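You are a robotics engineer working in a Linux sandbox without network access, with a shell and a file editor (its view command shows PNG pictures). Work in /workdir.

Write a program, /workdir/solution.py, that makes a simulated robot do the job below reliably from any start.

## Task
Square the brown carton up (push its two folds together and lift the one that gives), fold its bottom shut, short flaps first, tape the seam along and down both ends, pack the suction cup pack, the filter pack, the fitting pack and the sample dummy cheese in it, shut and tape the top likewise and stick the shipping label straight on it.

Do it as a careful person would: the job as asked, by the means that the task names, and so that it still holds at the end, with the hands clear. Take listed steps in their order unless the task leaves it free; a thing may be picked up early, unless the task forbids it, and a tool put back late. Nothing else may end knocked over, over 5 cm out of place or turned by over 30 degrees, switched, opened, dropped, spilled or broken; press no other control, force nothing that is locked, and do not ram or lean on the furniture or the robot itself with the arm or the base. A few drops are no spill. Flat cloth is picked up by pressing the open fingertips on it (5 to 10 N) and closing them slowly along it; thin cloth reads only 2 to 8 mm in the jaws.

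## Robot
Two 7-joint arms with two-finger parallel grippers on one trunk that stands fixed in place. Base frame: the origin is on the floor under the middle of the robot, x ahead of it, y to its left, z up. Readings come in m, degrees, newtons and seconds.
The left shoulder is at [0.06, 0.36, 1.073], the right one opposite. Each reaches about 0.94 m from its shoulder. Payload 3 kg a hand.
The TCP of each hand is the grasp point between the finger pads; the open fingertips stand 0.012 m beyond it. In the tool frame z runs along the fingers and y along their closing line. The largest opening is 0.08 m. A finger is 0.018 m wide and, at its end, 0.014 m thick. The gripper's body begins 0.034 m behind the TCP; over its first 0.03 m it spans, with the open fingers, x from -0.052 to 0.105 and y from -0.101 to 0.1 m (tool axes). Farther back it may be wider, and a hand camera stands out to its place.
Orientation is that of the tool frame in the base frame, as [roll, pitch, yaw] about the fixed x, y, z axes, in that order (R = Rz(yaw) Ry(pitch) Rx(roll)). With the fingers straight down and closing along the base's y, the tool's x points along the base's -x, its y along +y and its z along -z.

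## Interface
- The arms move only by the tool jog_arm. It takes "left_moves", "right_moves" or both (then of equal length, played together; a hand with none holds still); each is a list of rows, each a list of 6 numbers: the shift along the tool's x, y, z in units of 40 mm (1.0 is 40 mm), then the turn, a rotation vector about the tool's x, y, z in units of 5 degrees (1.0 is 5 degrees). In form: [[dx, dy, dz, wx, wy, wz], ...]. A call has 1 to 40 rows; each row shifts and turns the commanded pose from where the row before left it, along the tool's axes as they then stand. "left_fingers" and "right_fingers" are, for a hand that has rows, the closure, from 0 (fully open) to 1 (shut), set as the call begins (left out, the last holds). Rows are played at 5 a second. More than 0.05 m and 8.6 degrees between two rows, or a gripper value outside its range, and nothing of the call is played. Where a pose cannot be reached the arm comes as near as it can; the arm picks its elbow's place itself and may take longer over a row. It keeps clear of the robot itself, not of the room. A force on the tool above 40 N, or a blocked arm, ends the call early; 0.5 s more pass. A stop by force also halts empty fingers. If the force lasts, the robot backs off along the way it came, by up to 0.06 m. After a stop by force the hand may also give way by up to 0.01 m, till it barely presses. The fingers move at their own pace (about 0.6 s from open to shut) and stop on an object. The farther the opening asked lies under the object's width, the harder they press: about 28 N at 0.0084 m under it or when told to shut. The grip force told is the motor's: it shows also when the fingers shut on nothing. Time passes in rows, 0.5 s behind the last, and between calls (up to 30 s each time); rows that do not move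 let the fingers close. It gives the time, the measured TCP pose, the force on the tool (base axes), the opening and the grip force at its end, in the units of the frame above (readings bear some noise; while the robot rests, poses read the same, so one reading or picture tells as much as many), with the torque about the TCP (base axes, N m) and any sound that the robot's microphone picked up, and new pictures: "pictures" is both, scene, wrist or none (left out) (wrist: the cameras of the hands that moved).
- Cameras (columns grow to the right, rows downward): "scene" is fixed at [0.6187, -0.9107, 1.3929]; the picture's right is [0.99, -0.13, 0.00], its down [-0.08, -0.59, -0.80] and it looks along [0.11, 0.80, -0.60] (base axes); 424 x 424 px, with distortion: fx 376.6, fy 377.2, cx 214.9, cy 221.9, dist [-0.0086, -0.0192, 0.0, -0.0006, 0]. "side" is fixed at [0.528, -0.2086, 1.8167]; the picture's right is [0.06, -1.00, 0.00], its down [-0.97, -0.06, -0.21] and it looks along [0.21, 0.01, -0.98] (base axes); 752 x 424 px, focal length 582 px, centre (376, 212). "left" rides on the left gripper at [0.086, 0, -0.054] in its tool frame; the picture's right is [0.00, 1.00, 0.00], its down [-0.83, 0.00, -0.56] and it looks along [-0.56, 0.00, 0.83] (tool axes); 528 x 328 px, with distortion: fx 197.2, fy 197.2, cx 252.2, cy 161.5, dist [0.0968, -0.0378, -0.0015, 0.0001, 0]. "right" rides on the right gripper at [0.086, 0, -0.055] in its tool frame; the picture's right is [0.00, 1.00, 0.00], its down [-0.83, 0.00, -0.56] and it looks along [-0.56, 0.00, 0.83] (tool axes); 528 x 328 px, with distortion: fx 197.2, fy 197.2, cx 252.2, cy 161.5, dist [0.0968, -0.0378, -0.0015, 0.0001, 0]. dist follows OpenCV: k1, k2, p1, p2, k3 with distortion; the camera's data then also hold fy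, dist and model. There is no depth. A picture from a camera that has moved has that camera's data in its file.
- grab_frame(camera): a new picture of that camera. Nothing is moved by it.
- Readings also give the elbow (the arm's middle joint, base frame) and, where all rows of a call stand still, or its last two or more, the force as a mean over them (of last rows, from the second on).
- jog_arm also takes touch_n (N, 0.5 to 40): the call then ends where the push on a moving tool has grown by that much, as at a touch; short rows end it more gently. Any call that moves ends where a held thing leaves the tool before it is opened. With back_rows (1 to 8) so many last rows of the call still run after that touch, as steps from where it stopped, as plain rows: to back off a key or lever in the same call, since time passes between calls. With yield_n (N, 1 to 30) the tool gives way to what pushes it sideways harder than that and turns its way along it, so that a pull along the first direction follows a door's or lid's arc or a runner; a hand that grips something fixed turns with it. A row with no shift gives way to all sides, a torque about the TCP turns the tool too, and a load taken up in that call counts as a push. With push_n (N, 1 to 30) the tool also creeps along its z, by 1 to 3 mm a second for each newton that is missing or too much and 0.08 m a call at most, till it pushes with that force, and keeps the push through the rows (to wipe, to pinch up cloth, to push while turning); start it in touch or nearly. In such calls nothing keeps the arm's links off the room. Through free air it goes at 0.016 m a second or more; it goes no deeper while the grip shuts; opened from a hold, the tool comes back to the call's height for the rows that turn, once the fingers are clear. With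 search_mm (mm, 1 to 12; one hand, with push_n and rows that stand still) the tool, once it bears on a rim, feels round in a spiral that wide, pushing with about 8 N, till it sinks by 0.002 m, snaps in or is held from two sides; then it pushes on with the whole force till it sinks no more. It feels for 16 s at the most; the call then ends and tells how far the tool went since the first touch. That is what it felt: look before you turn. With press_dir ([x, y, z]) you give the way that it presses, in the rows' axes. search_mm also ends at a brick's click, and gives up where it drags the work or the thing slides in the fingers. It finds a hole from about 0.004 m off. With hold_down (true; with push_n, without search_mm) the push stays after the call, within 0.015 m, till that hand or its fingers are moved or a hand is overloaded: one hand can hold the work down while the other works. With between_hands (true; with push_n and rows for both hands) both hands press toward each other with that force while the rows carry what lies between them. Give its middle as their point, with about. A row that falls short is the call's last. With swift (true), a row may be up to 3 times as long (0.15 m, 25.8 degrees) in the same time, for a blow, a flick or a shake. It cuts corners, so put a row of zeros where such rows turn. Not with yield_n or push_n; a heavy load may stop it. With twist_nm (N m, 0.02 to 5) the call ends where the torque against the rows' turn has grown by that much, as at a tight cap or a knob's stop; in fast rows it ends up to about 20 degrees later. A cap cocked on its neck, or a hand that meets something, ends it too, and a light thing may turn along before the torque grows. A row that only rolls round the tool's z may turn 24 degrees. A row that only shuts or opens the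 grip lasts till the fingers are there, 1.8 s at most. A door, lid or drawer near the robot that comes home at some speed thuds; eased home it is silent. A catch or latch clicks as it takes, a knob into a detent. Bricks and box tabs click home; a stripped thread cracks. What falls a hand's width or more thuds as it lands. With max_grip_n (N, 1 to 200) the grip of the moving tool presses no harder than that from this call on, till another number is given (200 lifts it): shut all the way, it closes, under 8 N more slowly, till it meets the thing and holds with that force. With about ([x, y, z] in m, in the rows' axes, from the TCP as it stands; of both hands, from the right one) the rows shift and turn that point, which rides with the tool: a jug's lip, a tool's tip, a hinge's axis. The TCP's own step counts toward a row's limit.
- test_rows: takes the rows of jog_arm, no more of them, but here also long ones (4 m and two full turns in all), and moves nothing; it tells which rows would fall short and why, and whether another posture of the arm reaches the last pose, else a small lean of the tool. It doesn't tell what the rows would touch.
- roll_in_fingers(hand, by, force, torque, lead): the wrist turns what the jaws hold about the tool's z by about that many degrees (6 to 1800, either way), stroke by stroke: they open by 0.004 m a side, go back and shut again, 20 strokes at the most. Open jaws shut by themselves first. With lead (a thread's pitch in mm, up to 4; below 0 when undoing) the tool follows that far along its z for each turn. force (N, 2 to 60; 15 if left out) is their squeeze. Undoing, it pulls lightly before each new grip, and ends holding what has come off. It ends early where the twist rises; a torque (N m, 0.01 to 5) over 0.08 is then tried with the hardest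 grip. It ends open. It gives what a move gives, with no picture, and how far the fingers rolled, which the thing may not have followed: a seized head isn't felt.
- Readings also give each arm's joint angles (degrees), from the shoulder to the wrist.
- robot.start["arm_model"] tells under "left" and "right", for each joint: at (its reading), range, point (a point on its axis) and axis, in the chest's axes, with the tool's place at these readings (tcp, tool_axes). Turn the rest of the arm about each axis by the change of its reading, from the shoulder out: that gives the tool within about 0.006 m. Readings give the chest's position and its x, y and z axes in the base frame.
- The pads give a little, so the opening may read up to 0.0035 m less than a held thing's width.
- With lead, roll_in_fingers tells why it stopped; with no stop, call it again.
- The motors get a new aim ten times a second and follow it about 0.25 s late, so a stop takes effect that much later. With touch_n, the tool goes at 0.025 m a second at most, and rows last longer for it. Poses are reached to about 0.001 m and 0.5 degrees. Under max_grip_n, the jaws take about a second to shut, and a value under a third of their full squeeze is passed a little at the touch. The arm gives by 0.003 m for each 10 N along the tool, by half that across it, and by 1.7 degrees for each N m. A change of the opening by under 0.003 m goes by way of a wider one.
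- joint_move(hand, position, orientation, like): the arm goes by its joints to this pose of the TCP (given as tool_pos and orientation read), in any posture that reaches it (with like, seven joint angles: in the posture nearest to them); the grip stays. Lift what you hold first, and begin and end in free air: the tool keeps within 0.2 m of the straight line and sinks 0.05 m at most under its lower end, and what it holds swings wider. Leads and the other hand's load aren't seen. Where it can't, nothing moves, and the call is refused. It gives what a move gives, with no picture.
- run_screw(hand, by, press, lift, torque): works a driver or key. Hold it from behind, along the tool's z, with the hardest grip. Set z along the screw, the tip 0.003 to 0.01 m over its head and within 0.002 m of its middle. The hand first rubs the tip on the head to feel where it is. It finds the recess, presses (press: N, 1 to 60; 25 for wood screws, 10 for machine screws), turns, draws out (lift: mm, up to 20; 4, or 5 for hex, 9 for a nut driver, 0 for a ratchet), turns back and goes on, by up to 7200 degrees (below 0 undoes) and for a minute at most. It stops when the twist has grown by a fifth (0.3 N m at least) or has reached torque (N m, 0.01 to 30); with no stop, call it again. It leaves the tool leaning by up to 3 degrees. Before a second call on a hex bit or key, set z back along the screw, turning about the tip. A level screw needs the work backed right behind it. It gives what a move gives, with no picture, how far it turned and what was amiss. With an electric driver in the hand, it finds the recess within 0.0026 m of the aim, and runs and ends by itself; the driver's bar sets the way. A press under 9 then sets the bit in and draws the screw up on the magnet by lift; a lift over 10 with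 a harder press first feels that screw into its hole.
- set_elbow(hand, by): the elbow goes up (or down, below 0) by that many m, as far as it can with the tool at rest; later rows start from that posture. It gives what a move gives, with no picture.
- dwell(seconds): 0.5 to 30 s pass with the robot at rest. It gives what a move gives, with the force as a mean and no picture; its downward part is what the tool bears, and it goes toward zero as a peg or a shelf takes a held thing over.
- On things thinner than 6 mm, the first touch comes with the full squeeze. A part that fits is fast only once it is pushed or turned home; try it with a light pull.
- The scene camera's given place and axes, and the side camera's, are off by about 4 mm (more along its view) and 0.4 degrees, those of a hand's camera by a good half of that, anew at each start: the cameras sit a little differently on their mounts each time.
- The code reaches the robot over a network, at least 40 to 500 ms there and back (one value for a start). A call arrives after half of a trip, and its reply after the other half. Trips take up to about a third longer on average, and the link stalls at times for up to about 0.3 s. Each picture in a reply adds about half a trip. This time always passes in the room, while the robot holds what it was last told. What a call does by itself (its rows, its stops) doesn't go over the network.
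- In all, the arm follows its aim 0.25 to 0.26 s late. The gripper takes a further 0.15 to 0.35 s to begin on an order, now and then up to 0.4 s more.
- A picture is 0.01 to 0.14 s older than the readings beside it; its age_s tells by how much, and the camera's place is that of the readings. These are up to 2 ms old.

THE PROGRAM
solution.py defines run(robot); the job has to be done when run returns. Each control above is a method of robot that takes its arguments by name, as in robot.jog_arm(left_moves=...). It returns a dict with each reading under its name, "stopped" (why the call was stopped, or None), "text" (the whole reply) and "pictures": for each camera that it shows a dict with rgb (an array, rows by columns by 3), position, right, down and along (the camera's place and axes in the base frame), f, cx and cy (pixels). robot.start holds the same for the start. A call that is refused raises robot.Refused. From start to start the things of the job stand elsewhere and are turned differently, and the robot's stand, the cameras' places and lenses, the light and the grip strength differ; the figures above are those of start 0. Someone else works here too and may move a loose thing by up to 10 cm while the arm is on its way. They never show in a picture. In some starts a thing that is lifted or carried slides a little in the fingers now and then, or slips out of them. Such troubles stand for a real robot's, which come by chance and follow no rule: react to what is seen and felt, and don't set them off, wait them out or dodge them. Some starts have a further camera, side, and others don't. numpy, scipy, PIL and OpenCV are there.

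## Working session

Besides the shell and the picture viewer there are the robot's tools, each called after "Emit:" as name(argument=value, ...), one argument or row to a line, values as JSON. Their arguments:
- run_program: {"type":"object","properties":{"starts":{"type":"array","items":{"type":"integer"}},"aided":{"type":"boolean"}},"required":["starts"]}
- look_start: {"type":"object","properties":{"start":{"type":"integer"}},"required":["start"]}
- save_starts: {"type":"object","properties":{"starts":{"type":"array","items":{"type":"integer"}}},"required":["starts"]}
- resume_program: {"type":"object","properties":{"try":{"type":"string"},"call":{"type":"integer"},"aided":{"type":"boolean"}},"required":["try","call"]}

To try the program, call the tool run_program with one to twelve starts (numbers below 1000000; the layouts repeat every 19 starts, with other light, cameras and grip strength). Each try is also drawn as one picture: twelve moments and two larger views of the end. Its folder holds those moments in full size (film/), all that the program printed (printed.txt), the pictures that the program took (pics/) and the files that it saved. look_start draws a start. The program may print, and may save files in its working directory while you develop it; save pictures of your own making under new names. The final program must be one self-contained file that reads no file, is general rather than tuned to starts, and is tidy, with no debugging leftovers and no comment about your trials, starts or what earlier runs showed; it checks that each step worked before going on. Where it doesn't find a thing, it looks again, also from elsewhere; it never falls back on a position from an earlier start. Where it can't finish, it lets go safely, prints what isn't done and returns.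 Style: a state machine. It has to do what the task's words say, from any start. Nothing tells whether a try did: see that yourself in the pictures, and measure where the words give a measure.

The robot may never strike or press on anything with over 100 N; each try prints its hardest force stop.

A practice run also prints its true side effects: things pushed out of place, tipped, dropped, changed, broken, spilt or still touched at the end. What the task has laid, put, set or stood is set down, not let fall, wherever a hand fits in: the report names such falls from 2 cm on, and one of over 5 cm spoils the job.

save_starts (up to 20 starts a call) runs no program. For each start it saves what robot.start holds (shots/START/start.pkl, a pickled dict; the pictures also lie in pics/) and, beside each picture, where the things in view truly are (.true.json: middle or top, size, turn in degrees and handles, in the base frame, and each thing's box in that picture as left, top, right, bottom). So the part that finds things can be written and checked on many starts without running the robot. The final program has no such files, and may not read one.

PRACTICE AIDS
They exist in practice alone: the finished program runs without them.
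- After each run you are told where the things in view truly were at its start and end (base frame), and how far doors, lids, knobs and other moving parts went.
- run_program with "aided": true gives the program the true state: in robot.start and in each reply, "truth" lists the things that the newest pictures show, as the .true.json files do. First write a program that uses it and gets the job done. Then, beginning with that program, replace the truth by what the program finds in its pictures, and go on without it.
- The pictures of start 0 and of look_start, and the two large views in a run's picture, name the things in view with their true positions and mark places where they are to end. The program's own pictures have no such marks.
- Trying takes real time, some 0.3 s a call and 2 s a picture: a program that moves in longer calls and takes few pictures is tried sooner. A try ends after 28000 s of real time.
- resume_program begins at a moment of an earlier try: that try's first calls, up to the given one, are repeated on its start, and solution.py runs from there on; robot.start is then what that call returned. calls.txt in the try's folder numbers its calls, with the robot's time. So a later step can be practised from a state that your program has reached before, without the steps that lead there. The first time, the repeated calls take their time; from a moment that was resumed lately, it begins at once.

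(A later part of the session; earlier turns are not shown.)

```bash
cd /workdir && cat src/p5_plan.py
```

```text
# ---------------------------------------------------------------- planning room for the work

class Solid(NamedTuple):
    """An upright block that stands for something which the hands must keep off."""
    place: Place
    half: tuple
    top: float

    def gap(self, points):
        beside, above = self.place.outside(points, self.half), np.asarray(points)[..., 2] - self.top
        return np.hypot(np.maximum(beside, 0), np.maximum(above, 0)) + np.minimum(np.maximum(beside, above), 0)


def block(place, a, b, top):
    """A solid that spans the ranges a and b in the axes of place."""
    return Solid(Place(place.at(np.mean(a), np.mean(b)), place.yaw), (np.ptp(a) / 2, np.ptp(b) / 2), top)


def footprint(place, a, b, pitch=0.01):
    """Points that cover the ranges a and b in the axes of place."""
    along, across = (np.linspace(*r, int(np.ceil(np.ptp(r) / pitch)) + 1) for r in (a, b))
    return (place.p + along[:, None, None] * place.along + across[None, :, None] * place.across).reshape(-1, 3)


def hand_points(pose, opening):
    """Points on the fingers, the gripper's body, its camera and the wrist."""
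    finger = ((0.0, TIP), (0.014, TIP), (0.016, -0.01), (0.033, -0.034))
    points = [(x, s * (opening / 2 + y), z) for x in (-0.009, 0.009) for s in (1, -1) for y, z in finger]
    points += [(x, y, z) for x in (-0.032, 0.032) for y in np.linspace(-0.101, 0.101, 9) for z in (-0.034, -0.09)]
    points += [(x, y, z) for x in (-0.052, 0.06, 0.085, 0.105) for y in (-0.024, 0.024) for z in (-0.035, -0.07)]
    points += [(0.05 * cos(k), 0.05 * sin(k), z) for k in range(0, 360, 60) for z in (-0.13, -0.19)]
    return pose.p[..., None, :] + np.array(points) @ np.swapaxes(pose.R, -1, -2)


class Grip(NamedTuple):
    """A way to hold an item: pinched at this width or, with no width, pressed on from above to be slid."""
    hand: str
    pose: Pose
    width: float

    @property
    def opening(self):
        return min(self.width + 0.022, OPENING) if self.width else 0.004

    @property
    def closure(self):
        return 1 - self.opening / OPENING

    def moved(self, old, new):
        """The same grip on the item when it lies at new instead of old."""
        return self._replace(pose=self.pose.turned(rot(Z, wrap(new.yaw - old.yaw, 180)), old.p).shifted(new.p - old.p))


class Site:
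    """What is known of the table: its outline, what stands on it and where there is room."""

    MIDDLE, HALF, PITCH = (0.8, -0.25), (0.4, 0.8), 0.005
    SHEET = ((-0.18, 0.18), (-0.124, 0.124))

    def __init__(self, arms, table, shots, items, carton, gun, label):
        self.arms, self.table = arms, table
        self.items, self.carton, self.gun, self.label = items, carton, gun, label
        self.grid = level_grid((*self.MIDDLE, table), self.HALF, self.PITCH)
        wood = (np.max([s.sample(s.map("wood"), self.grid) for s in shots], axis=0) > 0.4).astype(np.uint8)
        wood = cv2.morphologyEx(wood, cv2.MORPH_OPEN, np.ones((3, 3), np.uint8))
        _, labels, stats, _ = cv2.connectedComponentsWithStats(wood)
        top = np.zeros_like(wood)
        outline = cv2.convexHull(cv2.findNonZero((labels == 1 + stats[1:, cv2.CC_STAT_AREA].argmax()).astype(np.uint8)))
        cv2.fillConvexPoly(top, outline, 1)
        self.inset = self._distance(top)
        middle = np.abs(self.grid[:, 0, 1] + 0.2) < 0.15
        self.edge = float(np.median(self.grid[0, top[middle].argmax(axis=1), 0]))
        strange = (wood == 0) & (self.grid[..., 0] > self.edge + 0.25)
        for solid in self.fixed() + self.loose():
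            strange &= solid.place.outside(self.grid, solid.half) > 0.035
        strange = cv2.morphologyEx(strange.astype(np.uint8), cv2.MORPH_OPEN, np.ones((7, 7), np.uint8))
        self.from_strange = self._distance(1 - strange) - self._distance(strange)

    def _distance(self, mask):
        return self.PITCH * cv2.distanceTransform(mask.astype(np.uint8), cv2.DIST_L2, 5)

    def _lookup(self, image, points):
        cell = np.round((np.asarray(points)[..., :2] - self.grid[0, 0, :2]) / self.PITCH).astype(int)
        return image[np.clip(cell[..., 1], 0, image.shape[0] - 1), np.clip(cell[..., 0], 0, image.shape[1] - 1)]

    def fixed(self):
        """The label feeder and the tape gun."""
        t = self.table
        return [block(self.label, (-0.036, 0.088), (-0.062, 0.062), t + 0.077),
                block(self.label, (-0.058, 0.0), (-0.039, 0.039), t + 0.077),
                block(self.gun, (-0.062, 0.08), (-0.013, 0.013), t + 0.045),
                block(self.gun, (0.078, 0.178), (-0.028, 0.082), t + 0.06),
                block(self.gun, (0.1, 0.156), (-0.028, 0.082), t + 0.06),
                block(self.gun, (0.17, 0.25), (-0.048, 0.02), t + 0.06)]

    def loose(self, but=None):
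        return [Solid(place, item.half, self.table + item.size[2]) for item, place in self.items.items() if item != but]

    def supposing(self, items):
        """The same site with just these items on it."""
        other = copy(self)
        other.items = items
        return other

    def shut_in(self, item, box):
        """Whether no hand could pinch this item beside the open carton when its turn comes."""
        left = {other: place for other, place in self.items.items() if ITEMS.index(other) >= ITEMS.index(item)}
        return not self.supposing(left).pinches(item, self.open_box(box))

    def open_box(self, box):
        """The upright carton with its long flaps spread."""
        return [block(box, (-0.11, 0.11), (-0.146, 0.146), self.table + 0.145),
                block(box, (-0.11, 0.11), (-0.08, 0.08), self.table + 0.175)]

    def sheet(self):
        return [block(self.carton, *self.SHEET, self.table + 0.013)]

    def gap(self, points, solids):
        """How far these points are from the solids and from whatever else stands at the back of the table."""
        points = np.asarray(points)
        strange = self._lookup(self.from_strange, points) + 0.4 * np.maximum(points[..., 2] - self.table - 0.03, 0)
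        return np.min([strange] + [solid.gap(points) for solid in solids], axis=0)

    def crowding(self, points, margin):
        return float(np.sum(np.maximum(margin - self.gap(points, self.fixed()), 0) ** 2)) * 1e4

    def room(self, hand, poses, opening, solids):
        """The hand's clearance in each of these poses; below 0 also where the arm can't reach it from above."""
        reached = np.minimum(self.arms.slack(hand, poses), self.arms.slack(hand, poses.up(0.09))) > 0
        reached &= self.arms.roll_margin(hand, poses) > 14
        points = hand_points(Pose(poses.p[reached], poses.R[reached]), opening)
        gaps = np.minimum(self.gap(points, self.fixed() + solids), 4 * (points[..., 2] - self.table - 0.002))
        room = np.full(len(reached), -1.0)
        room[reached] = gaps.min(axis=-1, initial=1.0) - 0.005
        return room

    def work_spot(self):
        """Where the carton is to stand, its seam pointing at the robot."""
        def cost(box):
            points = np.vstack([footprint(box, (-0.11, 0.11), (-0.15, 0.15)),
                                footprint(box, (-0.12, 0.08), (0.15, 0.2)),
                                footprint(box, (-0.11, 0.11), (-0.2, -0.15)),
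                                footprint(box, (0.11, 0.17), (-0.06, 0.08))]) + 0.03 * Z
            return self.crowding(points, 0.015) + 400 * (2 * (box.p[0] - 0.695) ** 2 + (box.p[1] + 0.21) ** 2)
        near = max(0.68, self.edge + 0.1)
        return min((Place(np.array([x, y, self.table]), 0.0) for x in near + np.arange(0, 0.031, 0.005)
                    for y in np.arange(-0.25, -0.169, 0.005)), key=cost)

    def squaring_spot(self):
        """Where the flat carton is to lie so that each hand can get at one of its folds."""
        def cost(sheet):
            points = np.vstack([footprint(sheet, *self.SHEET),
                                footprint(sheet, (-0.23, -0.18), (-0.1, 0.1)) + 0.045 * Z,
                                footprint(sheet, (-0.31, -0.23), (-0.025, 0.025)) + 0.045 * Z,
                                footprint(sheet, (0.18, 0.225), (-0.05, 0.05)),
                                footprint(sheet, (0.18, 0.275), (-0.1, 0.1)) + 0.035 * Z])
            slack = self.arms.slack("left", pointing(sheet.at(-0.175), sheet.along, 90))
            return (self.crowding(points, 0.012) + 1e5 * max(0.012 - slack, 0) ** 2
                    + 200 * (2 * (sheet.p[0] - 0.66) ** 2 + (sheet.p[1] + 0.28) ** 2))
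        near = max(0.635, self.edge + 0.055)
        return min((Place(np.array([x, y, self.table]), -90.0) for x in near + np.arange(0, 0.061, 0.01)
                    for y in np.arange(-0.36, -0.199, 0.01)), key=cost)

    def slide_route(self, goal):
        """Places through which the flat carton slides to goal without brushing anything."""
        def route(aside, turned):
            via = Place((self.carton.p + goal.p) / 2 + aside, self.carton.yaw + turned * (goal.yaw - self.carton.yaw))
            return [Place(a.p + f * (b.p - a.p), a.yaw + f * (b.yaw - a.yaw))
                    for a, b in ((self.carton, via), (via, goal)) for f in np.linspace(0.2, 1, 5)]

        def cost(places):
            length = sum(norm(b.p - a.p) for a, b in zip([self.carton] + places, places))
            over_edge = sum(max(self.edge + 0.05 - place.p[0], 0) for place in places)
            swept = sum(self.crowding(footprint(place, *self.SHEET, 0.015), 0.012) for place in places)
            return swept + 200 * over_edge + 10 * length + abs(places[4].yaw - (self.carton.yaw + goal.yaw) / 2) / 200
        shifts = np.arange(-0.06, 0.061, 0.03)
        return min((route(x * X + y * Y, turned) for x in shifts for y in shifts for turned in (0, 0.5, 1)), key=cost)

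    def work_zone(self, box, sheet):
        """The part of the table that squaring, standing up and shutting the carton need."""
        tall = self.table + 1
        return [block(box, (-0.2, 0.2), (-0.2, 0.165), tall),
                block(sheet, (-0.195, 0.2), (-0.135, 0.135), tall),
                block(sheet, (-0.225, 0.0), (-0.065, 0.065), tall),
                block(sheet, (-0.2, 0.0), (-0.3, -0.1), tall)]

    def _ranked(self, options, solids):
        """The grips that fit out of these (cost, grip), best first."""
        ranked = []
        for hand, opening in sorted({(grip.hand, grip.opening) for _, grip in options}):
            group = [(cost, grip) for cost, grip in options if (grip.hand, grip.opening) == (hand, opening)]
            poses = stack([grip.pose for _, grip in group])
            rooms, margins = self.room(hand, poses, opening, solids), self.arms.roll_margin(hand, poses)
            ranked += [(cost - 1500 * min(room, 0.012) - 0.05 * min(margin, 90), grip)
                       for (cost, grip), room, margin in zip(group, rooms, margins) if room > 0]
        return [grip for _, grip in sorted(ranked, key=lambda pair: pair[0])]

    def pinches(self, item, solids):
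        """Ways for either hand to pinch an item where it lies."""
        place, options = self.items[item], []
        if item.on_end:
            return []
        for turn in range(0, 360, 20) if item.round else (0, 180) if item.size[0] > 0.065 else (0, 180, 90, 270):
            lengthwise = not item.round and turn % 180 == 90
            way = heading(place.yaw + turn)
            for lean in (0, 10, -10, 18, -18, -26, -34, -42):
                for depth in (0.02, 0.013):
                    for aside in (0,) if item.round or lengthwise else (0, 0.012, -0.012):
                        pose = pointing(place.at(0, 0, item.size[2] - depth) + aside * way, way, 90 - lean)
                        cost = abs(lean) + 25 * lengthwise + 600 * abs(aside) - 800 * depth
                        options += [(cost, Grip(hand, pose, item.size[0 if lengthwise else 1])) for hand in HANDS]
        return self._ranked(options, self.loose(item) + solids)

    def presses(self, item, solids):
        """Ways for either hand to set a corner of its fingertips on the middle of an item's top."""
        top, options = self.items[item].at(0, 0, item.size[2]), []
        for lean, toward in [(0, 0)] + [(lean, toward) for lean in (12, 22, 32) for toward in range(0, 360, 30)]:
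            for spin in range(0, 360, 30):
                R = rot(heading(toward), lean) @ frame(-Z, heading(spin))
                corner = np.array([*(-np.clip(10 * R[2, :2], -1, 1) * (0.009, 0.016)), TIP])
                options += [(lean, Grip(hand, Pose(top - R @ corner, R), 0.0)) for hand in HANDS]
        return self._ranked(options, self.loose(item) + solids)

    def _packing_poses(self, item, spots, yaws):
        """For each place of an item the upright poses that pinch it across, as packing needs them."""
        turns = np.arange(0, 360, 30) if item.round else np.array([0, 180])
        ways = np.radians(np.asarray(yaws, float)[:, None] + turns)
        ways = np.stack([np.cos(ways), np.sin(ways), 0 * ways], axis=-1)
        points = np.asarray(spots)[:, None] - item.aside * ways + (item.size[2] - item.depth + TIP) * Z
        R = np.stack([-ways, np.cross(Z, ways), 0 * ways - Z], axis=-1)
        return Pose(points.reshape(-1, 3), R.reshape(-1, 3, 3))

    def packing_grip(self, item, box):
        place = self.items[item]
        if item.on_end:
            return None
        options = [(0, Grip("right", Pose(p, R), item.size[1]))
                   for p, R in zip(*self._packing_poses(item, [place.p], [place.yaw]))]
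        return next(iter(self._ranked(options, self.loose(item) + self.open_box(box))), None)

    def _free_places(self, item, keep_off, turns):
        """Middles and turns with which the item would lie on the table, clear of all else; and its room there."""
        place = self.items[item]
        spots = level_grid((0.72, 0.12, self.table), (0.18, 0.24), 0.012).reshape(-1, 3)
        spots = spots[self._lookup(self.inset, spots) > item.half[1]]
        found = []
        for turn in turns:
            rims = spots[:, None] + footprint(Place(0 * X, place.yaw + turn), *item.spans, 0.025)
            room = np.minimum(self.gap(rims, self.fixed() + self.loose(item)), self._lookup(self.inset, rims))
            free = np.minimum(room - 0.014, np.min([solid.gap(rims) for solid in keep_off], axis=0)).min(axis=1) > 0
            found.append((spots[free], np.full(free.sum(), turn), room.min(axis=1)[free]))
        return [np.concatenate(part) for part in zip(*found)]

    def carry(self, item, box, keep_off, solids, to_pack):
        """A pinch and a new place for an item: near, and if need be or can be ready for packing."""
        place, others = self.items[item], self.loose(item)
        spots, turns, rooms = self._free_places(item, keep_off, range(-82, 83, 15))
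        if not len(spots):
            return None
        poses = self._packing_poses(item, spots, place.yaw + turns)
        opening = Grip("right", None, item.size[1]).opening
        ready = np.minimum(self.room("right", poses, opening, others + self.open_box(box)) - 0.004,
                           self.arms.slack("right", poses.up(0.09)) - 0.006).reshape(len(spots), -1).max(axis=1)
        costs = (np.linalg.norm(spots - place.p, axis=1) + np.abs(turns) / 3000 - 4 * np.minimum(rooms, 0.04)
                 + np.where(ready > 0, -10 * np.minimum(ready, 0.015), 0.4 + 2 * np.maximum(0.08 - spots[:, 1], 0)))
        order = [i for i in np.argsort(costs) if ready[i] > 0 or not to_pack]
        spins = Rotation.from_rotvec(np.radians(turns)[:, None] * Z).as_matrix()
        grips = self.pinches(item, solids)
        for part in (order[:300], order[300:2500]):
            for grip in [g for hand in HANDS for g in [g for g in grips if g.hand == hand][:24:4]] if part else []:
                ends = Pose(spots[part] + spins[part] @ (grip.pose.p - place.p), spins[part] @ grip.pose.R)
                fits = self.room(grip.hand, ends, grip.opening, others + solids) > 0
                if fits.any():
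                    best = part[fits.argmax()]
                    return grip, Place(spots[best], place.yaw + turns[best])
        return None

    def low_way(self, item, grip, goal, solids):
        """Whether an item can be carried straight to goal, just above the other items."""
        old, others = self.items[item], self.loose(item) + solids
        turn = wrap(goal.yaw - old.yaw, 180)
        places = [Place(old.p + f * (goal.p - old.p), old.yaw + f * turn) for f in np.linspace(0, 1, 12)]
        poses = stack([grip.moved(old, place).pose.up(LIFT) for place in places])
        under = np.vstack([footprint(place, *item.spans) for place in places]) + LIFT * Z
        clear = self.gap(under, self.fixed() + others).min() > 0.008
        return clear and self.room(grip.hand, poses, grip.opening, others).min() > 0

    def slide(self, item, keep_off, solids, anyhow=True):
        """A press and a new place for an item that no pinch can take away: one where a pinch can, or else roomier."""
        place, others = self.items[item], self.fixed() + self.loose(item) + keep_off
        rim = footprint(place, *item.spans, 0.012)
        least = min(self.gap(rim, others).min() - 0.002, 0.008)
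        options = []
        for step in [length * heading(k) for length in (0.05, 0.08, 0.11, 0.14) for k in range(0, 360, 15)]:
            clear = all(self.gap(rim + f * step, others).min() > least for f in np.linspace(0.125, 1, 8))
            if clear and self._lookup(self.inset, rim + step).min() > 0.02:
                room = min(self.gap(rim + step + 0.05 * Z, others).min(), self.gap(rim + step, others).min() + 0.03)
                after = self.supposing({**self.items, item: Place(place.p + step, place.yaw)})
                freed = bool(after.pinches(item, solids))
                if freed or anyhow:
                    options.append((norm(place.p + step - (0.68, 0.1, self.table)) - 2 * min(room, 0.08) - freed, step))
        grips = self.presses(item, solids)[:40]
        for _, step in sorted(options, key=lambda option: option[0]):
            for grip in grips:
                way = stack([grip.pose.shifted(f * step) for f in (0.33, 0.67, 1)])
                if self.room(grip.hand, way, grip.opening, self.loose(item) + solids).min() > 0:
                    return grip, Place(place.p + step, place.yaw)
        return None

    def label_grip(self, hand):
        """The pose that pinches the label's overhanging edge from the front."""
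        way = self.label.along
        return Pose(self.label.at(-0.054, 0, 0.084), frame(way * cos(38) - Z * sin(38), SIDE[hand] * self.label.across))

    def label_plan(self, box, spare):
        """The hand that fetches the label, and where the shut carton must stand so that both hands get at it."""
        for shift in np.arange(0, 0.34, 0.02):
            moved = Place(box.p + shift * Y, box.yaw)
            solid = block(moved, (-0.11, 0.11), (-0.08, 0.08), box.p[2] + 0.003)
            for hand in HANDS:
                pose, presser = self.label_grip(hand), OTHER[hand]
                way = stack([pose, pose.shifted(-0.04 * self.label.along), pose.up(0.06)])
                if (self.arms.slack(hand, way).min() > 0.003 and solid.gap(hand_points(way, 0.04)).min() > 0.008
                        and self.arms.slack(presser, on_label(moved, presser, 0.042, 0.025)) > spare):
                    return hand, moved
        raise Setback("no hand can get at the label")
```

```bash
cd /workdir && cat src/p2_shot.py src/p3_find.py; cat src/dev0.py src/dev1.py build.py
```

```text
# ---------------------------------------------------------------- pictures

def level_grid(centre, half, pitch):
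    """Points of a level grid, x growing along its rows and y along its columns."""
    xs, ys = (pitch * np.arange(-round(h / pitch), round(h / pitch) + 1) for h in half)
    return np.asarray(centre, float) + xs[None, :, None] * X + ys[:, None, None] * Y


class Shot:
    """A picture from a hand's camera, white-balanced on the wooden table top."""

    WOOD = np.array([200.0, 152.0, 95.0])
    # log(red / green), log(blue / green) and how far they may stray
    TINTS = {"wood": (0.27, -0.45, 0.17), "plain": (0.0, -0.06, 0.25), "green": (-0.55, -0.4, 0.42),
             "blue": (-0.42, 0.42, 0.42), "orange": (0.56, -1.1, 0.42)}

    # The camera's drawn place and axes in the tool frame, and the outline (right, down; mm) that it would see
    # of an open finger's black pad at PAD_DEPTH.
    PLACE, AXES = np.array([0.0857, 0.0, -0.0546]), np.array([[0, 1, 0], [-0.827, 0, -0.562], [-0.562, 0, 0.827]])
    PAD = np.array([(48.3, 26.9), (37.9, 27.1), (37.4, 29.0), (37.9, 30.9), (36.3, 31.5), (35.8, 34.6), (36.4, 40.2),
                    (39.2, 42.6), (38.4, 44.7), (40.5, 51.0), (49.1, 51.3), (54.8, 40.9), (56.0, 40.7)])
    PAD_DEPTH = 0.095

    def __init__(self, picture, tool, mount=(0.0, 0.0, 0.0)):
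        """mount: how far the camera sits from its drawn place, along its own axes."""
        self.mount = np.asarray(mount, float)
        self.eye = tool.p + tool.R @ (self.PLACE + self.mount @ self.AXES)
        self.axes = np.array([picture[k] for k in ("right", "down", "along")], float)
        self.focal = np.array([picture["f"], picture.get("fy", picture["f"])], float)
        self.centre = np.array([picture["cx"], picture["cy"]], float) - 0.5
        self.distortion = list(picture.get("dist", [0.0] * 5))
        self.rgb = np.asarray(picture["rgb"], np.float32)
        self.seen = self._beside_fingers()
        self.colour = self.rgb
        self._maps = {}

    def _lens(self, local):
        depth = np.maximum(local[..., 2], 1e-3)
        x, y = local[..., 0] / depth, local[..., 1] / depth
        k1, k2, p1, p2, k3 = self.distortion
        r = np.minimum(x * x + y * y, 2.6)
        radial = 1 + k1 * r + k2 * r * r + k3 * r ** 3
        bent = [x * radial + 2 * p1 * x * y + p2 * (r + 2 * x * x), y * radial + p1 * (r + 2 * y * y) + 2 * p2 * x * y]
        return np.stack(bent, -1) * self.focal + self.centre

    def pixels(self, points):
        return self._lens((np.asarray(points, float) - self.eye) @ self.axes.T)

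    def _beside_fingers(self):
        """1 where the picture is not hidden by the hand's own open fingers."""
        seen = np.ones(self.rgb.shape[:2], np.float32)
        outlines = [[(0.036, 0.015), (0.058, 0.015), (0.036, -0.012), (0.062, -0.012)],
                    [(0.04, -0.005), (0.06, -0.005), (0.05, -0.05), (0.1, -0.05)]]
        for side in (1, -1):
            for outline in outlines:
                corners = np.array([(x, side * y, z) for x in (-0.012, 0.012) for y, z in outline])
                pixels = self._lens((corners - self.PLACE) @ self.AXES.T - self.mount)
                cv2.fillConvexPoly(seen, cv2.convexHull(np.round(pixels).astype(np.int32)), 0)
        return seen

    def _pad(self, side, mount):
        return self._lens(np.column_stack([self.PAD * (side, 1) / 1000, [self.PAD_DEPTH] * len(self.PAD)]) - mount)

    def find_mount(self, other):
        """Where the camera really sits, from where the open fingers' pads show in this picture and another."""
        def slopes(image):
            image = cv2.GaussianBlur(image.astype(np.float32), (0, 0), 1.0)
            return np.dstack([cv2.Sobel(image, cv2.CV_32F, 1, 0), cv2.Sobel(image, cv2.CV_32F, 0, 1)])

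        picture = slopes(np.sqrt(np.maximum(self.rgb, other.rgb).mean(axis=2)))
        mount = np.zeros(3)
        for reach in (24, 5):
            middles = []
            for side in (1, -1):
                outline = self._pad(side, mount)
                corner = np.floor(outline.min(axis=0)).astype(int) - 5
                width, height = np.ceil(outline.max(axis=0)).astype(int) + 6 - corner
                drawn = np.ones((8 * height, 8 * width), np.float32)
                cv2.fillPoly(drawn, [np.round(8 * (outline - corner) + 3.5).astype(np.int32)], 0)
                window = picture[corner[1] - reach:, corner[0] - reach:][:height + 2 * reach, :width + 2 * reach]
                match = cv2.matchTemplate(window, slopes(cv2.resize(drawn, (width, height), interpolation=cv2.INTER_AREA)),
                                          cv2.TM_CCORR)
                peak = cv2.minMaxLoc(cv2.resize(match, None, fx=8, fy=8, interpolation=cv2.INTER_CUBIC))[3]
                middles.append(outline.mean(axis=0) + (np.array(peak) - 3.5) / 8 - reach)
            mount = least_squares(lambda m: np.ravel([self._pad(side, m).mean(axis=0) - middle for side, middle
                                                      in zip((1, -1), middles)]), mount, x_scale=0.001).x
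        return mount

    def sample(self, image, points):
        """The image's values at these points in space (an array of rows by columns by 3); 0 outside."""
        uv = np.clip(self.pixels(points), -9, 9999).astype(np.float32)
        return cv2.remap(image, uv[..., 0], uv[..., 1], cv2.INTER_LINEAR, borderValue=0)

    def wood(self, table):
        """The colour that this picture gives the table top."""
        points = level_grid((0.74, -0.23, table), (0.16, 0.47), 0.005)
        rgb = self.sample(self.rgb, points)[self.sample(self.seen, points) > 0.99]
        warm = (rgb[:, 0] > 1.05 * rgb[:, 1]) & (rgb[:, 1] > 1.15 * rgb[:, 2]) & (rgb[:, 1] > 50)
        return np.median(rgb[warm], axis=0) if warm.sum() > 200 else self.WOOD

    def balance(self, wood):
        self.colour = self.rgb * (self.WOOD / wood).astype(np.float32)
        return self

    def map(self, name):
        """How much, from 0 to 1, each pixel is of this kind."""
        if name not in self._maps:
            logs = np.log(cv2.GaussianBlur(self.colour, (0, 0), 0.5) + 4)
            grey = logs.mean(axis=2)
            if name in self.TINTS:
                red, blue, spread = self.TINTS[name]
                stray = np.hypot(logs[..., 0] - logs[..., 1] - red, logs[..., 2] - logs[..., 1] - blue)
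                kind = np.exp(-(stray / spread) ** 4) * np.clip((grey - np.log(22)) / 0.5, 0, 1)
            elif name == "white":
                kind = self.map("plain") * np.clip((np.exp(grey) - 70) / 90, 0, 1)
            elif name == "black":
                kind = np.clip((110 - np.exp(logs[..., 0])) / 40, 0, 1) * (1 - self.map("wood"))
            else:
                around = cv2.morphologyEx(grey, cv2.MORPH_CLOSE, np.ones((9, 9), np.uint8))
                on_card = np.clip(3 * cv2.blur(self.map("wood"), (17, 17)) - 1.2, 0, 1)
                kind = np.clip((around - grey - 0.06) / 0.4, 0, 1) * on_card
            self._maps[name] = (kind * self.seen).astype(np.float32)
        return self._maps[name]


# ---------------------------------------------------------------- finding things that lie on the table

class Place(NamedTuple):
    """Where a thing lies: its middle on the table top and the heading of its long axis."""
    p: np.ndarray
    yaw: float
    score: float = 0.0

    @property
    def along(self):
        return heading(self.yaw)

    @property
    def across(self):
        return heading(self.yaw + 90)

    def at(self, a, b=0.0, h=0.0):
        return self.p + a * self.along + b * self.across + h * Z

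    def outside(self, points, half):
        """How far these points are outside a rectangle with these half sides round the thing."""
        d = np.asarray(points)[..., :2] - self.p[:2]
        a, b = np.abs(d @ self.along[:2]) - half[0], np.abs(d @ self.across[:2]) - half[1]
        return np.hypot(np.maximum(a, 0), np.maximum(b, 0)) + np.minimum(np.maximum(a, b), 0)


class Stencil:
    """Draws soft-edged shapes, in a thing's own axes, on a level grid."""

    def __init__(self, reach, pitch, yaw):
        grid = level_grid((0, 0, 0), (reach, reach), pitch)
        self.a, self.b, self.pitch = grid @ heading(yaw), grid @ heading(yaw + 90), pitch

    def box(self, half_a, half_b, a=0.0, b=0.0):
        inside = [np.clip(0.5 + (half - np.abs(d)) / self.pitch, 0, 1) for half, d in
                  ((half_a, self.a - a), (half_b, self.b - b))]
        return inside[0] * inside[1]

    def disc(self, radius):
        return np.clip(0.5 + (radius - np.hypot(self.a, self.b)) / self.pitch, 0, 1)


class Pattern(NamedTuple):
    """How a thing looks from above: draw gives (kind of pixel, weight, shape) for its parts."""
    height: float
    reach: float
    yaws: tuple
    least: float
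    draw: object

    def _best(self, shot, centre, half, pitch, yaws):
        rim = round(self.reach / pitch) * pitch
        half = [round(h / pitch) * pitch for h in half]
        grid, views, scores = level_grid(centre + self.height * Z, np.add(half, rim), pitch), {}, []
        for yaw in yaws:
            kernels = {}
            for kind, weight, shape in self.draw(Stencil(self.reach, pitch, yaw)):
                kernels[kind] = kernels.get(kind, 0) + weight * shape / shape.sum()
            for kind in kernels.keys() - views.keys():
                views[kind] = shot.sample(shot.map(kind), grid)
            score = sum(cv2.matchTemplate(views[kind], kernel.astype(np.float32), cv2.TM_CCORR)
                        for kind, kernel in kernels.items())
            _, top, _, (column, row) = cv2.minMaxLoc(score)
            scores.append(Place(centre + (column * pitch - half[0]) * X + (row * pitch - half[1]) * Y, yaw, top))
        return max(scores, key=lambda place: place.score)

    def find(self, shots, centre, half, yaws=None):
        """The best match in these pictures within half (x, y) of centre, or None."""
        first, last, step = yaws or self.yaws
        coarse = [(self._best(shot, centre, half, 0.003, np.arange(first, last + 1e-6, step)), shot) for shot in shots]
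        place, shot = max(coarse, key=lambda pair: pair[0].score)
        spread = np.linspace(-step, step, 13) if last > first else [0]
        place = self._best(shot, place.p, (0.007, 0.007), 0.001, place.yaw + np.array(spread))
        return place if place.score >= self.least else None


class Item:
    """A thing to pack. For that it is held depth below its top and aside of its middle."""

    def __init__(self, name, size, depth, aside, draw):
        self.name, self.depth, self.aside = name, depth, aside
        self.size = self.upright = size
        self.pattern = Pattern(size[2], *((0.042, (0, 0, 1)) if self.round else (0.075, (0, 170, 10))), 0.42, draw)

    @property
    def half(self):
        return self.size[0] / 2, self.size[1] / 2

    @property
    def spans(self):
        return [(-half, half) for half in self.half]

    @property
    def round(self):
        return self.size[0] == self.size[1]

    @property
    def on_end(self):
        return self.size[2] > self.size[0]

    def find(self, shots, centre, half):
        """Its place within half (x, y) of centre, or None. Its size becomes the one with which it lies there."""
        place = self.pattern.find(shots, centre, half)
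        tumbled = (not place or place.score < 0.7) and self.find_tumbled(shots, centre, half)
        if place or tumbled:
            place, self.size = tumbled or (place, self.upright)
        return place


class Cheese(Item):
    """A round, speckled thing with a blue sticker on its top."""

    def __init__(self, name):
        super().__init__(name, (0.05, 0.05, 0.036), 0.02, 0.0, draw_cheese)

    def find_tumbled(self, shots, centre, half):
        place = self.pattern._replace(height=0.028, least=0.72, draw=draw_bare_cheese).find(shots, centre, half)
        return place and (place, self.upright)

    def glimpsed(self, shot, points):
        return False


class Pack(Item):
    """A coloured box with a white label on its top."""

    def __init__(self, name, size, tint, depth):
        super().__init__(name, size, depth, 0.006, partial(draw_pack, size, tint))
        self.tint = tint

    def find_tumbled(self, shots, centre, half):
        """The place and the size, whichever face is up, that best fit the outline of a patch of its colour."""
        ways = np.array([heading(k)[:2] for k in range(0, 360, 10)]).T
        length, width, height = self.upright
        fits = []
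        for shot in shots:
            patches = cv2.findContours((shot.map(self.tint) > 0.6).astype(np.uint8), cv2.RETR_EXTERNAL, 1)[0]
            for seen in [(patch[:, 0] @ ways).max(axis=0) + 0.8 for patch in patches if cv2.contourArea(patch) > 500]:
                def misfit(guess, size):
                    place = Place(centre + (*guess[:2], 0), guess[2])
                    corners = [place.at(*np.multiply(size, k)) for k in product((-0.5, 0.5), (-0.5, 0.5), (0, 1))]
                    return ((shot.pixels(corners) @ ways).max(axis=0) - seen) / np.mean(seen)

                for size, yaw in product((self.upright, (length, height, width), (width, height, length)), (0, 60, 120)):
                    fit = least_squares(misfit, (0, 0, yaw), x_scale=(0.001, 0.001, 2), args=(size,), max_nfev=20)
                    if np.all(np.abs(fit.x[:2]) < half):
                        fits.append((np.sqrt(np.mean(fit.fun ** 2)), Place(centre + (*fit.x[:2], 0), fit.x[2]), size))
        error, place, size = min(fits, key=lambda fit: fit[0], default=(1, None, None))
        return (place, size) if error < 0.07 else None

    def glimpsed(self, shot, points):
        """Whether its colour shows at some of these points."""
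        return shot.sample(shot.map(self.tint), points).mean() > 0.02


def draw_pack(size, tint, s):
    label = s.box(0.45 * size[0], 0.29 * size[1])
    border = s.box(size[0] / 2, size[1] / 2) - label
    around = s.box(size[0] / 2 + 0.03, size[1] / 2 + 0.03) - s.box(size[0] / 2 + 0.02, size[1] / 2 + 0.02)
    return [(tint, 0.5, border), ("plain", -0.5, border), ("plain", 0.5, label), (tint, -0.5, label),
            ("wood", -0.15, label), ("plain", -0.2, around)]


def draw_bare_cheese(s):
    rind, around = s.disc(0.02), s.disc(0.042) - s.disc(0.032)
    return [("plain", 1.0, rind), ("plain", -0.8, around), *((tint, -1.0, s.disc(0.025)) for tint in ("green", "blue", "orange"))]


def draw_cheese(s):
    sticker, rind = s.disc(0.015), s.disc(0.021) - s.disc(0.015)
    return [("blue", 0.55, sticker), ("blue", -0.5, rind), ("plain", 0.45, rind),
            ("blue", -0.8, s.disc(0.04) - s.disc(0.024))]


def draw_flat_carton(s):
    slots = s.box(0.003, 0.037, -0.0305, 0.085) + s.box(0.003, 0.037, -0.0305, -0.085)
    lettering = s.box(0.076, 0.008, 0.0745, 0.008)
    sheet = s.box(0.17, 0.115)
    return [("line", 1.0, slots), ("line", 1.0, lettering), ("line", -2.0, sheet), ("wood", 0.3, sheet),
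            ("line", -0.5, s.box(0.003, 0.035, -0.0305))]


def draw_label(s):
    paper = s.box(0.057, 0.038)
    margin, around = paper - s.box(0.049, 0.032), s.box(0.065, 0.046) - paper
    return [("white", 0.2, paper), ("white", 0.5, margin), ("white", -0.6, around)]


def draw_label_on_feeder(s):
    return draw_label(s) + [("black", 0.3, s.box(0.047, 0.052, 0.02) - s.box(0.047, 0.04, 0.02))]


def draw_label_end(s):
    paper = s.box(0.028, 0.038)
    margin, around = paper - s.box(0.028, 0.031, -0.007), s.box(0.032, 0.046, 0.004) - paper
    return [("white", 0.2, paper), ("white", 0.5, margin), ("white", -0.6, around)]


def draw_hub(s):
    hub, roll = s.disc(0.037), s.disc(0.053) - s.disc(0.039)
    return [("blue", 0.55, hub), ("blue", -0.5, roll), ("orange", 0.45, roll)]


def draw_handle(s):
    handle = s.box(0.058, 0.012)
    return [("blue", 1.0, handle), ("blue", -0.8, s.box(0.07, 0.03, -0.012) - s.box(0.06, 0.012, -0.002))]


ITEMS = (Pack("suction cup pack", (0.075, 0.046, 0.036), "green", 0.01),
         Pack("filter pack", (0.062, 0.042, 0.040), "blue", 0.011),
         Pack("fitting pack", (0.070, 0.044, 0.028), "orange", 0.015),
         Cheese("sample dummy cheese"))
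FLAT_CARTON = Pattern(0.011, 0.21, (-170, -10, 4), 0.98, draw_flat_carton)
LABEL = Pattern(0.075, 0.09, (-80, 80, 8), 0.5, draw_label_on_feeder)
LABEL_END = Pattern(0.008, 0.065, (-32, 32, 4), 0.33, draw_label_end)
STUCK_LABEL = Pattern(0.003, 0.085, (-90, 84, 6), 0.35, draw_label)
HUB = Pattern(0.056, 0.055, (0, 0, 1), 0.45, draw_hub)
HANDLE = Pattern(0.04, 0.09, (-60, 60, 6), 0.4, draw_handle)


def find_gun(shots, centre, half):
    """The tape gun: the middle of its handle and the heading from there to its head."""
    hub = HUB.find(shots, centre, half)
    handle = hub and HANDLE.find(shots, hub.p - 0.11 * X, (0.06, 0.11))
    if not handle or abs(norm(hub.p - handle.p) - 0.13) > 0.025:
        return None
    gun = Place(hub.p, azimuth(hub.p - handle.p) - 12)
    return Place(gun.at(-0.128, -0.027), gun.yaw, hub.score)


def find_roller(shot, expected, across):
    """How far to the left of its expected place the taped roller hangs, seen from along the seam; or None."""
    steps = 0.001 * np.arange(-100, 101)
    grid = expected + steps[None, :, None] * across + steps[60:140, None, None] * Z
    kernel = np.full((32, 76), -1.0, np.float32)
    kernel[10:, 14:-14] = 1
    match = cv2.matchTemplate(shot.sample(shot.map("orange"), grid), kernel / kernel.clip(0).sum(), cv2.TM_CCORR)
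    _, score, _, (column, _) = cv2.minMaxLoc(match)
    return steps[column + 38] - 0.0005 if score > 0.45 else None

# ======== dev shim
import builtins, pickle, base64, time as _time, traceback
_LOG=open('log.txt','w')
np.set_printoptions(precision=4, suppress=True, linewidth=200)
def log(*a,**k): builtins.print(*a,**k,file=_LOG,flush=True)
def print(*a,**k): builtins.print(*a,**k); log('PRINT',*a,**k)
TRUTH={}
class Spy:
    def __init__(s,r):
        s.r=r; s.start=r.start; s.Refused=r.Refused; s.n=0; s.fresh={}; s.note(r.start); s.pic=0
    def note(s,o):
        t=o.get('truth')
        if t:
            s.fresh={x['name']:x for x in (t['things'] if isinstance(t,dict) else t)}; TRUTH.update(s.fresh)
    def __getattr__(s,name):
        f=getattr(s.r,name)
        def call(**k):
            s.n+=1
            try: o=f(**k)
            except s.r.Refused as e:
                log('#',s.n+BASE,name,'REFUSED',e); raise
            s.note(o)
            if name=='grab_frame':
                p=dict(o['pictures'][k['camera']]); p['truth']=s.fresh if o.get('truth') else {}
                p['rgb']=cv2.imencode('.png',np.ascontiguousarray(p['rgb']))[1]
                p['caller']=[f.name for f in traceback.extract_stack()[-6:-1]]
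                h=k['camera']
                if h in HANDS and getattr(s,'job',None):
                    p['tool']=tuple(s.job.arms.pose(h)); p['extra']={'box':s.job.box and tuple(s.job.box),'state':s.state}
                    if h in s.job.mount: p['mount']=s.job.mount[h]; p['wood']=s.job.wood[h]
                pickle.dump(p,open('shot_%03d_%s.pkl'%(s.n+BASE,k['camera']),'wb'))
                log('#',s.n+BASE,'look',k['camera'],p['caller'][-3:-1]); return o
            if 'time' not in o: return o
            hs=[h for h in HANDS if h+'_moves' in k or k.get('hand')==h] or HANDS
            who=[f for f in traceback.extract_stack()[:-1] if f.name not in ('move','go','grip','press','swing_to')][-1]
            out=f"# {s.n+BASE} {who.name}:{who.lineno} t={o['time']:.0f}"
            for h in hs:
                out+=' %s[%.3f %.3f %.3f] F[%.0f %.0f %.0f] w%.4f q[%s]'%(h[0].upper(),*o[h+'_tool_pos'],*o[h+'_contact_force'],o[h+'_grip_width'],' '.join('%.0f'%q for q in o[h+'_joint angles']))
            for l in o['text'].split('\n'):
                if l.startswith('heard') or 'out of reach' in l: out+=' >>'+l[:200]
            if o['stopped']: out+=' STOP '+('touch' if 'as was asked' in o['stopped'] else o['stopped'][:150])
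            log(out); return o
        return call
BASE=0
def angles(arms,cam='scene'):
    arms.robot.fresh={}; arms.robot.grab_frame(camera=cam); new=arms.robot.fresh; c=new.get('brown carton',{})
    log('    truth',c.get('centre'),c.get('yaw'),c.get('tilt'),*sorted(''.join(w[0] for w in k.split()[2:4])+'='+str(round(v['now'])) for k,v in new.items() if 'now' in v))

# ======== dev harness
import zlib
_orig_find=Pattern.find
def _logged_find(self,shots,centre,half,yaws=None):
    r=_orig_find(self,shots,centre,half,yaws)
    name={id(i.pattern):i.name for i in ITEMS}.get(id(self)) or {id(FLAT_CARTON):'brown carton',id(LABEL):'shipping label',id(STUCK_LABEL):'shipping label',id(LABEL_END):'label end'}.get(id(self))
    if name:
        t=TRUTH.get(name)
        if r is None: log('    find',name,'NONE')
        elif t:
            c=np.array(t['centre'])+(.075*heading(t['yaw']) if name=='brown carton' else 0)
            log('    find %s at %.3f %.3f yaw %.0f score %.2f err %.1f %.1f mm %.1f deg'%(name,*r.p[:2],r.yaw,r.score,*(1e3*(r.p-c)[:2]),wrap(r.yaw-t['yaw'],90)))
        else: log('    find %s at %.3f %.3f yaw %.0f score %.2f'%(name,*r.p[:2],r.yaw,r.score))
    return r
Pattern.find=_logged_find
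def _wrap_tumbled(c):
    f=c.find_tumbled
    def g(self,*a):
        r=f(self,*a); t=TRUTH.get(self.name,{}); log('    tumbled',self.name,r and (r[0].p,round(r[0].yaw),round(r[0].score,2),r[1]),'| true',t.get('centre'),t.get('yaw'),t.get('tilt')); return r
    c.find_tumbled=g
_wrap_tumbled(Pack); _wrap_tumbled(Cheese)
_orig_gun=find_gun
def find_gun(shots,centre,half):
    r=_orig_gun(shots,centre,half); t=TRUTH.get('blue tape gun')
    log('    find gun',r and (r.p,round(r.yaw,1),round(r.score,2)),t and (t.get('handles'),t['yaw'])); return r
_orig_roller=find_roller
def find_roller(*a):
    r=_orig_roller(*a); t=SPY[0].fresh.get('blue tape gun'); log('    roller',r,'tilt',SPY[0].job.gun_tilt,t and t.get('tilt')); return r
def true_box(T,rim):
    f,b=T['brown carton'],T['brown carton back wall']; F,B=np.array(f['centre']),np.array(b['centre'])
    yaw=wrap(f['yaw'],180); d=(B-F)*np.sign(B[1]-F[1]); c=(F+B)/2
    if 'brown carton left wall' in T: skew=(T['brown carton left wall']['now']-90)*(1 if rim>.88 else -1)
    else: skew=azimuth(d)-90-yaw
    return Place(at_height(c,rim),float(yaw+0)),float(skew)
def flapstr(new):
    c=new.get('brown carton',{})
    return ' '.join([str(c.get('centre')),'yaw',str(c.get('yaw')),'tilt',str(c.get('tilt'))]+sorted(''.join(w[0] for w in k.split()[2:4])+'='+str(round(v['now'])) for k,v in new.items() if 'now' in v))
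_real_box=globals().get('find_box')
SPY=[None]
def find_box(shot,box,*a,**k):
    spy=SPY[0]; T=dict(spy.fresh)
    if AIDED_BOX and not('brown carton' in T and 'brown carton back wall' in T):
        spy.grab_frame(camera='scene'); T.update(spy.fresh)
    ok='brown carton' in T and 'brown carton back wall' in T
    t=true_box(T,box.p[2]) if ok else None
    if ok: log('    truebox %s yaw %.1f skew %.1f |'%(t[0].p,t[0].yaw,t[1]),flapstr(T))
    if AIDED_BOX: return t
    r=_real_box(shot,box,*a,**k); log('    box %s yaw %.1f skew %.1f score %.2f'%(r[0].p,r[0].yaw,r[1],r[0].score),*a[1:]); return r
DEBUG_ANGLES=True
_cover=tape_contrast
def tape_contrast(*a):
    r=_cover(*a); log('    tape cover',np.round(r,2)); return r
_place=Job.roller_place
def _logged_place(self):
    r=_place(self); log('    rollerplace %.4f %.4f'%r); return r
Job.roller_place=_logged_place
_wait=Arms.wait
def _logged_wait(self,seconds):
    _wait(self,seconds)
    if TRUTH and DEBUG_ANGLES: angles(self)
Arms.wait=_logged_wait
def enc(x):
    if isinstance(x,Item): return ('#item',ITEMS.index(x))
    if isinstance(x,tuple) and hasattr(x,'_fields'): return ('#nt',type(x).__name__,[enc(v) for v in x])
    if isinstance(x,Site): return ('#site',{k:enc(v) for k,v in x.__dict__.items() if k not in('arms','grid')})
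    if isinstance(x,Counter): return ('#cnt',dict(x))
    if isinstance(x,dict): return ('#dict',[(enc(k),enc(v)) for k,v in x.items()])
    if isinstance(x,list): return [enc(v) for v in x]
    if isinstance(x,np.ndarray) and x.size>1000: return x.astype(np.float16)
    return x
def dec(x,job):
    if isinstance(x,tuple) and x and isinstance(x[0],str) and x[0].startswith('#'):
        if x[0]=='#item': return ITEMS[x[1]]
        if x[0]=='#nt': return globals()[x[1]](*[dec(v,job) for v in x[2]])
        if x[0]=='#cnt': return Counter(x[1])
        if x[0]=='#dict': return {dec(k,job):dec(v,job) for k,v in x[1]}
        s=Site.__new__(Site); s.__dict__={k:dec(v,job) for k,v in x[1].items()}; s.arms=job.arms; s.grid=level_grid((*s.MIDDLE,s.table),s.HALF,s.PITCH); return s
    if isinstance(x,list): return [dec(v,job) for v in x]
    if isinstance(x,np.ndarray) and x.dtype==np.float16: return x.astype(np.float32)
    return x
def run(robot):
    global BASE
    spy=SPY[0]=Spy(robot); names=[n for n in STATES]
    def wrapstate(n):
        f=getattr(Job,n)
        def g(self):
            call=spy.n+BASE
            key=n+('_top' if self.upright else '')
            spy.job=self; spy.state=key
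            log('STATE',key,'call',call,'t=%.0f'%self.arms.reply['time'],_time.strftime('%H:%M:%S',_time.gmtime()))
            d={k:enc(v) for k,v in self.__dict__.items() if k not in('robot','arms','survey')}
            open('state_%03d_%s.pkl'%(call,key),'wb').write(zlib.compress(pickle.dumps((n,call,d,enc(self.arms.aim)))))
            if key in STOP: return None
            try: return f(self)
            except (Setback,spy.Refused): raise
            except Exception: log('BUG',traceback.format_exc()); raise
        g.__name__=n; setattr(Job,n,g)
    for n in names: wrapstate(n)
    if RESUME:
        n,BASE,d,aim=pickle.loads(zlib.decompress(base64.b64decode(RESUME)))
        job=Job.__new__(Job); job.robot=spy
        if 'chest position' not in spy.start: spy.start['chest position']=[0,0,1.073]
        fresh=Job(spy); job.__dict__.update(fresh.__dict__); job.__dict__.update({k:dec(v,job) for k,v in d.items()}); job.arms.aim=dec(aim,job)
        job.survey=getattr(job,FIRST or n)
    else: job=Job(spy)
    try: job.run()
    except Exception: log(traceback.format_exc()); raise
    log('END t=%.0f calls %d'%(job.arms.reply['time'],spy.n+BASE))
import sys,re,base64,glob,argparse
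ap=argparse.ArgumentParser(); ap.add_argument('--stop',default=''); ap.add_argument('--resume'); ap.add_argument('--first',default=''); ap.add_argument('--truthbox',action='store_true'); ap.add_argument('--final',action='store_true'); ap.add_argument('--extra')
a=ap.parse_args()
s=''.join(open(f).read() for f in sorted(glob.glob('/workdir/src/p[0-9]_*.py')))
if not a.final:
    job=open('/workdir/src/p6_job.py').read()
    states=sorted(set(re.findall(r'(?:return|else|=) self\.(\w+)(?= if|\n)',job))&set(re.findall(r'def (\w+)\(self\):',job))|{'survey'})
    res=base64.b64encode(open(glob.glob(a.resume)[0],'rb').read()).decode() if a.resume else None
    s+=open('/workdir/src/dev0.py').read()+f"STATES={states!r}\nSTOP={a.stop.split(',')!r}\nFIRST={a.first!r}\nAIDED_BOX={a.truthbox}\nRESUME={res!r}\n"+open('/workdir/src/dev1.py').read()
    if a.extra: s+=open(a.extra).read()
    if a.resume: print('resume',glob.glob(a.resume)[0])
open('/workdir/solution.py','w').write(s); compile(s,'solution.py','exec'); print(len(s.splitlines()),'lines')
```

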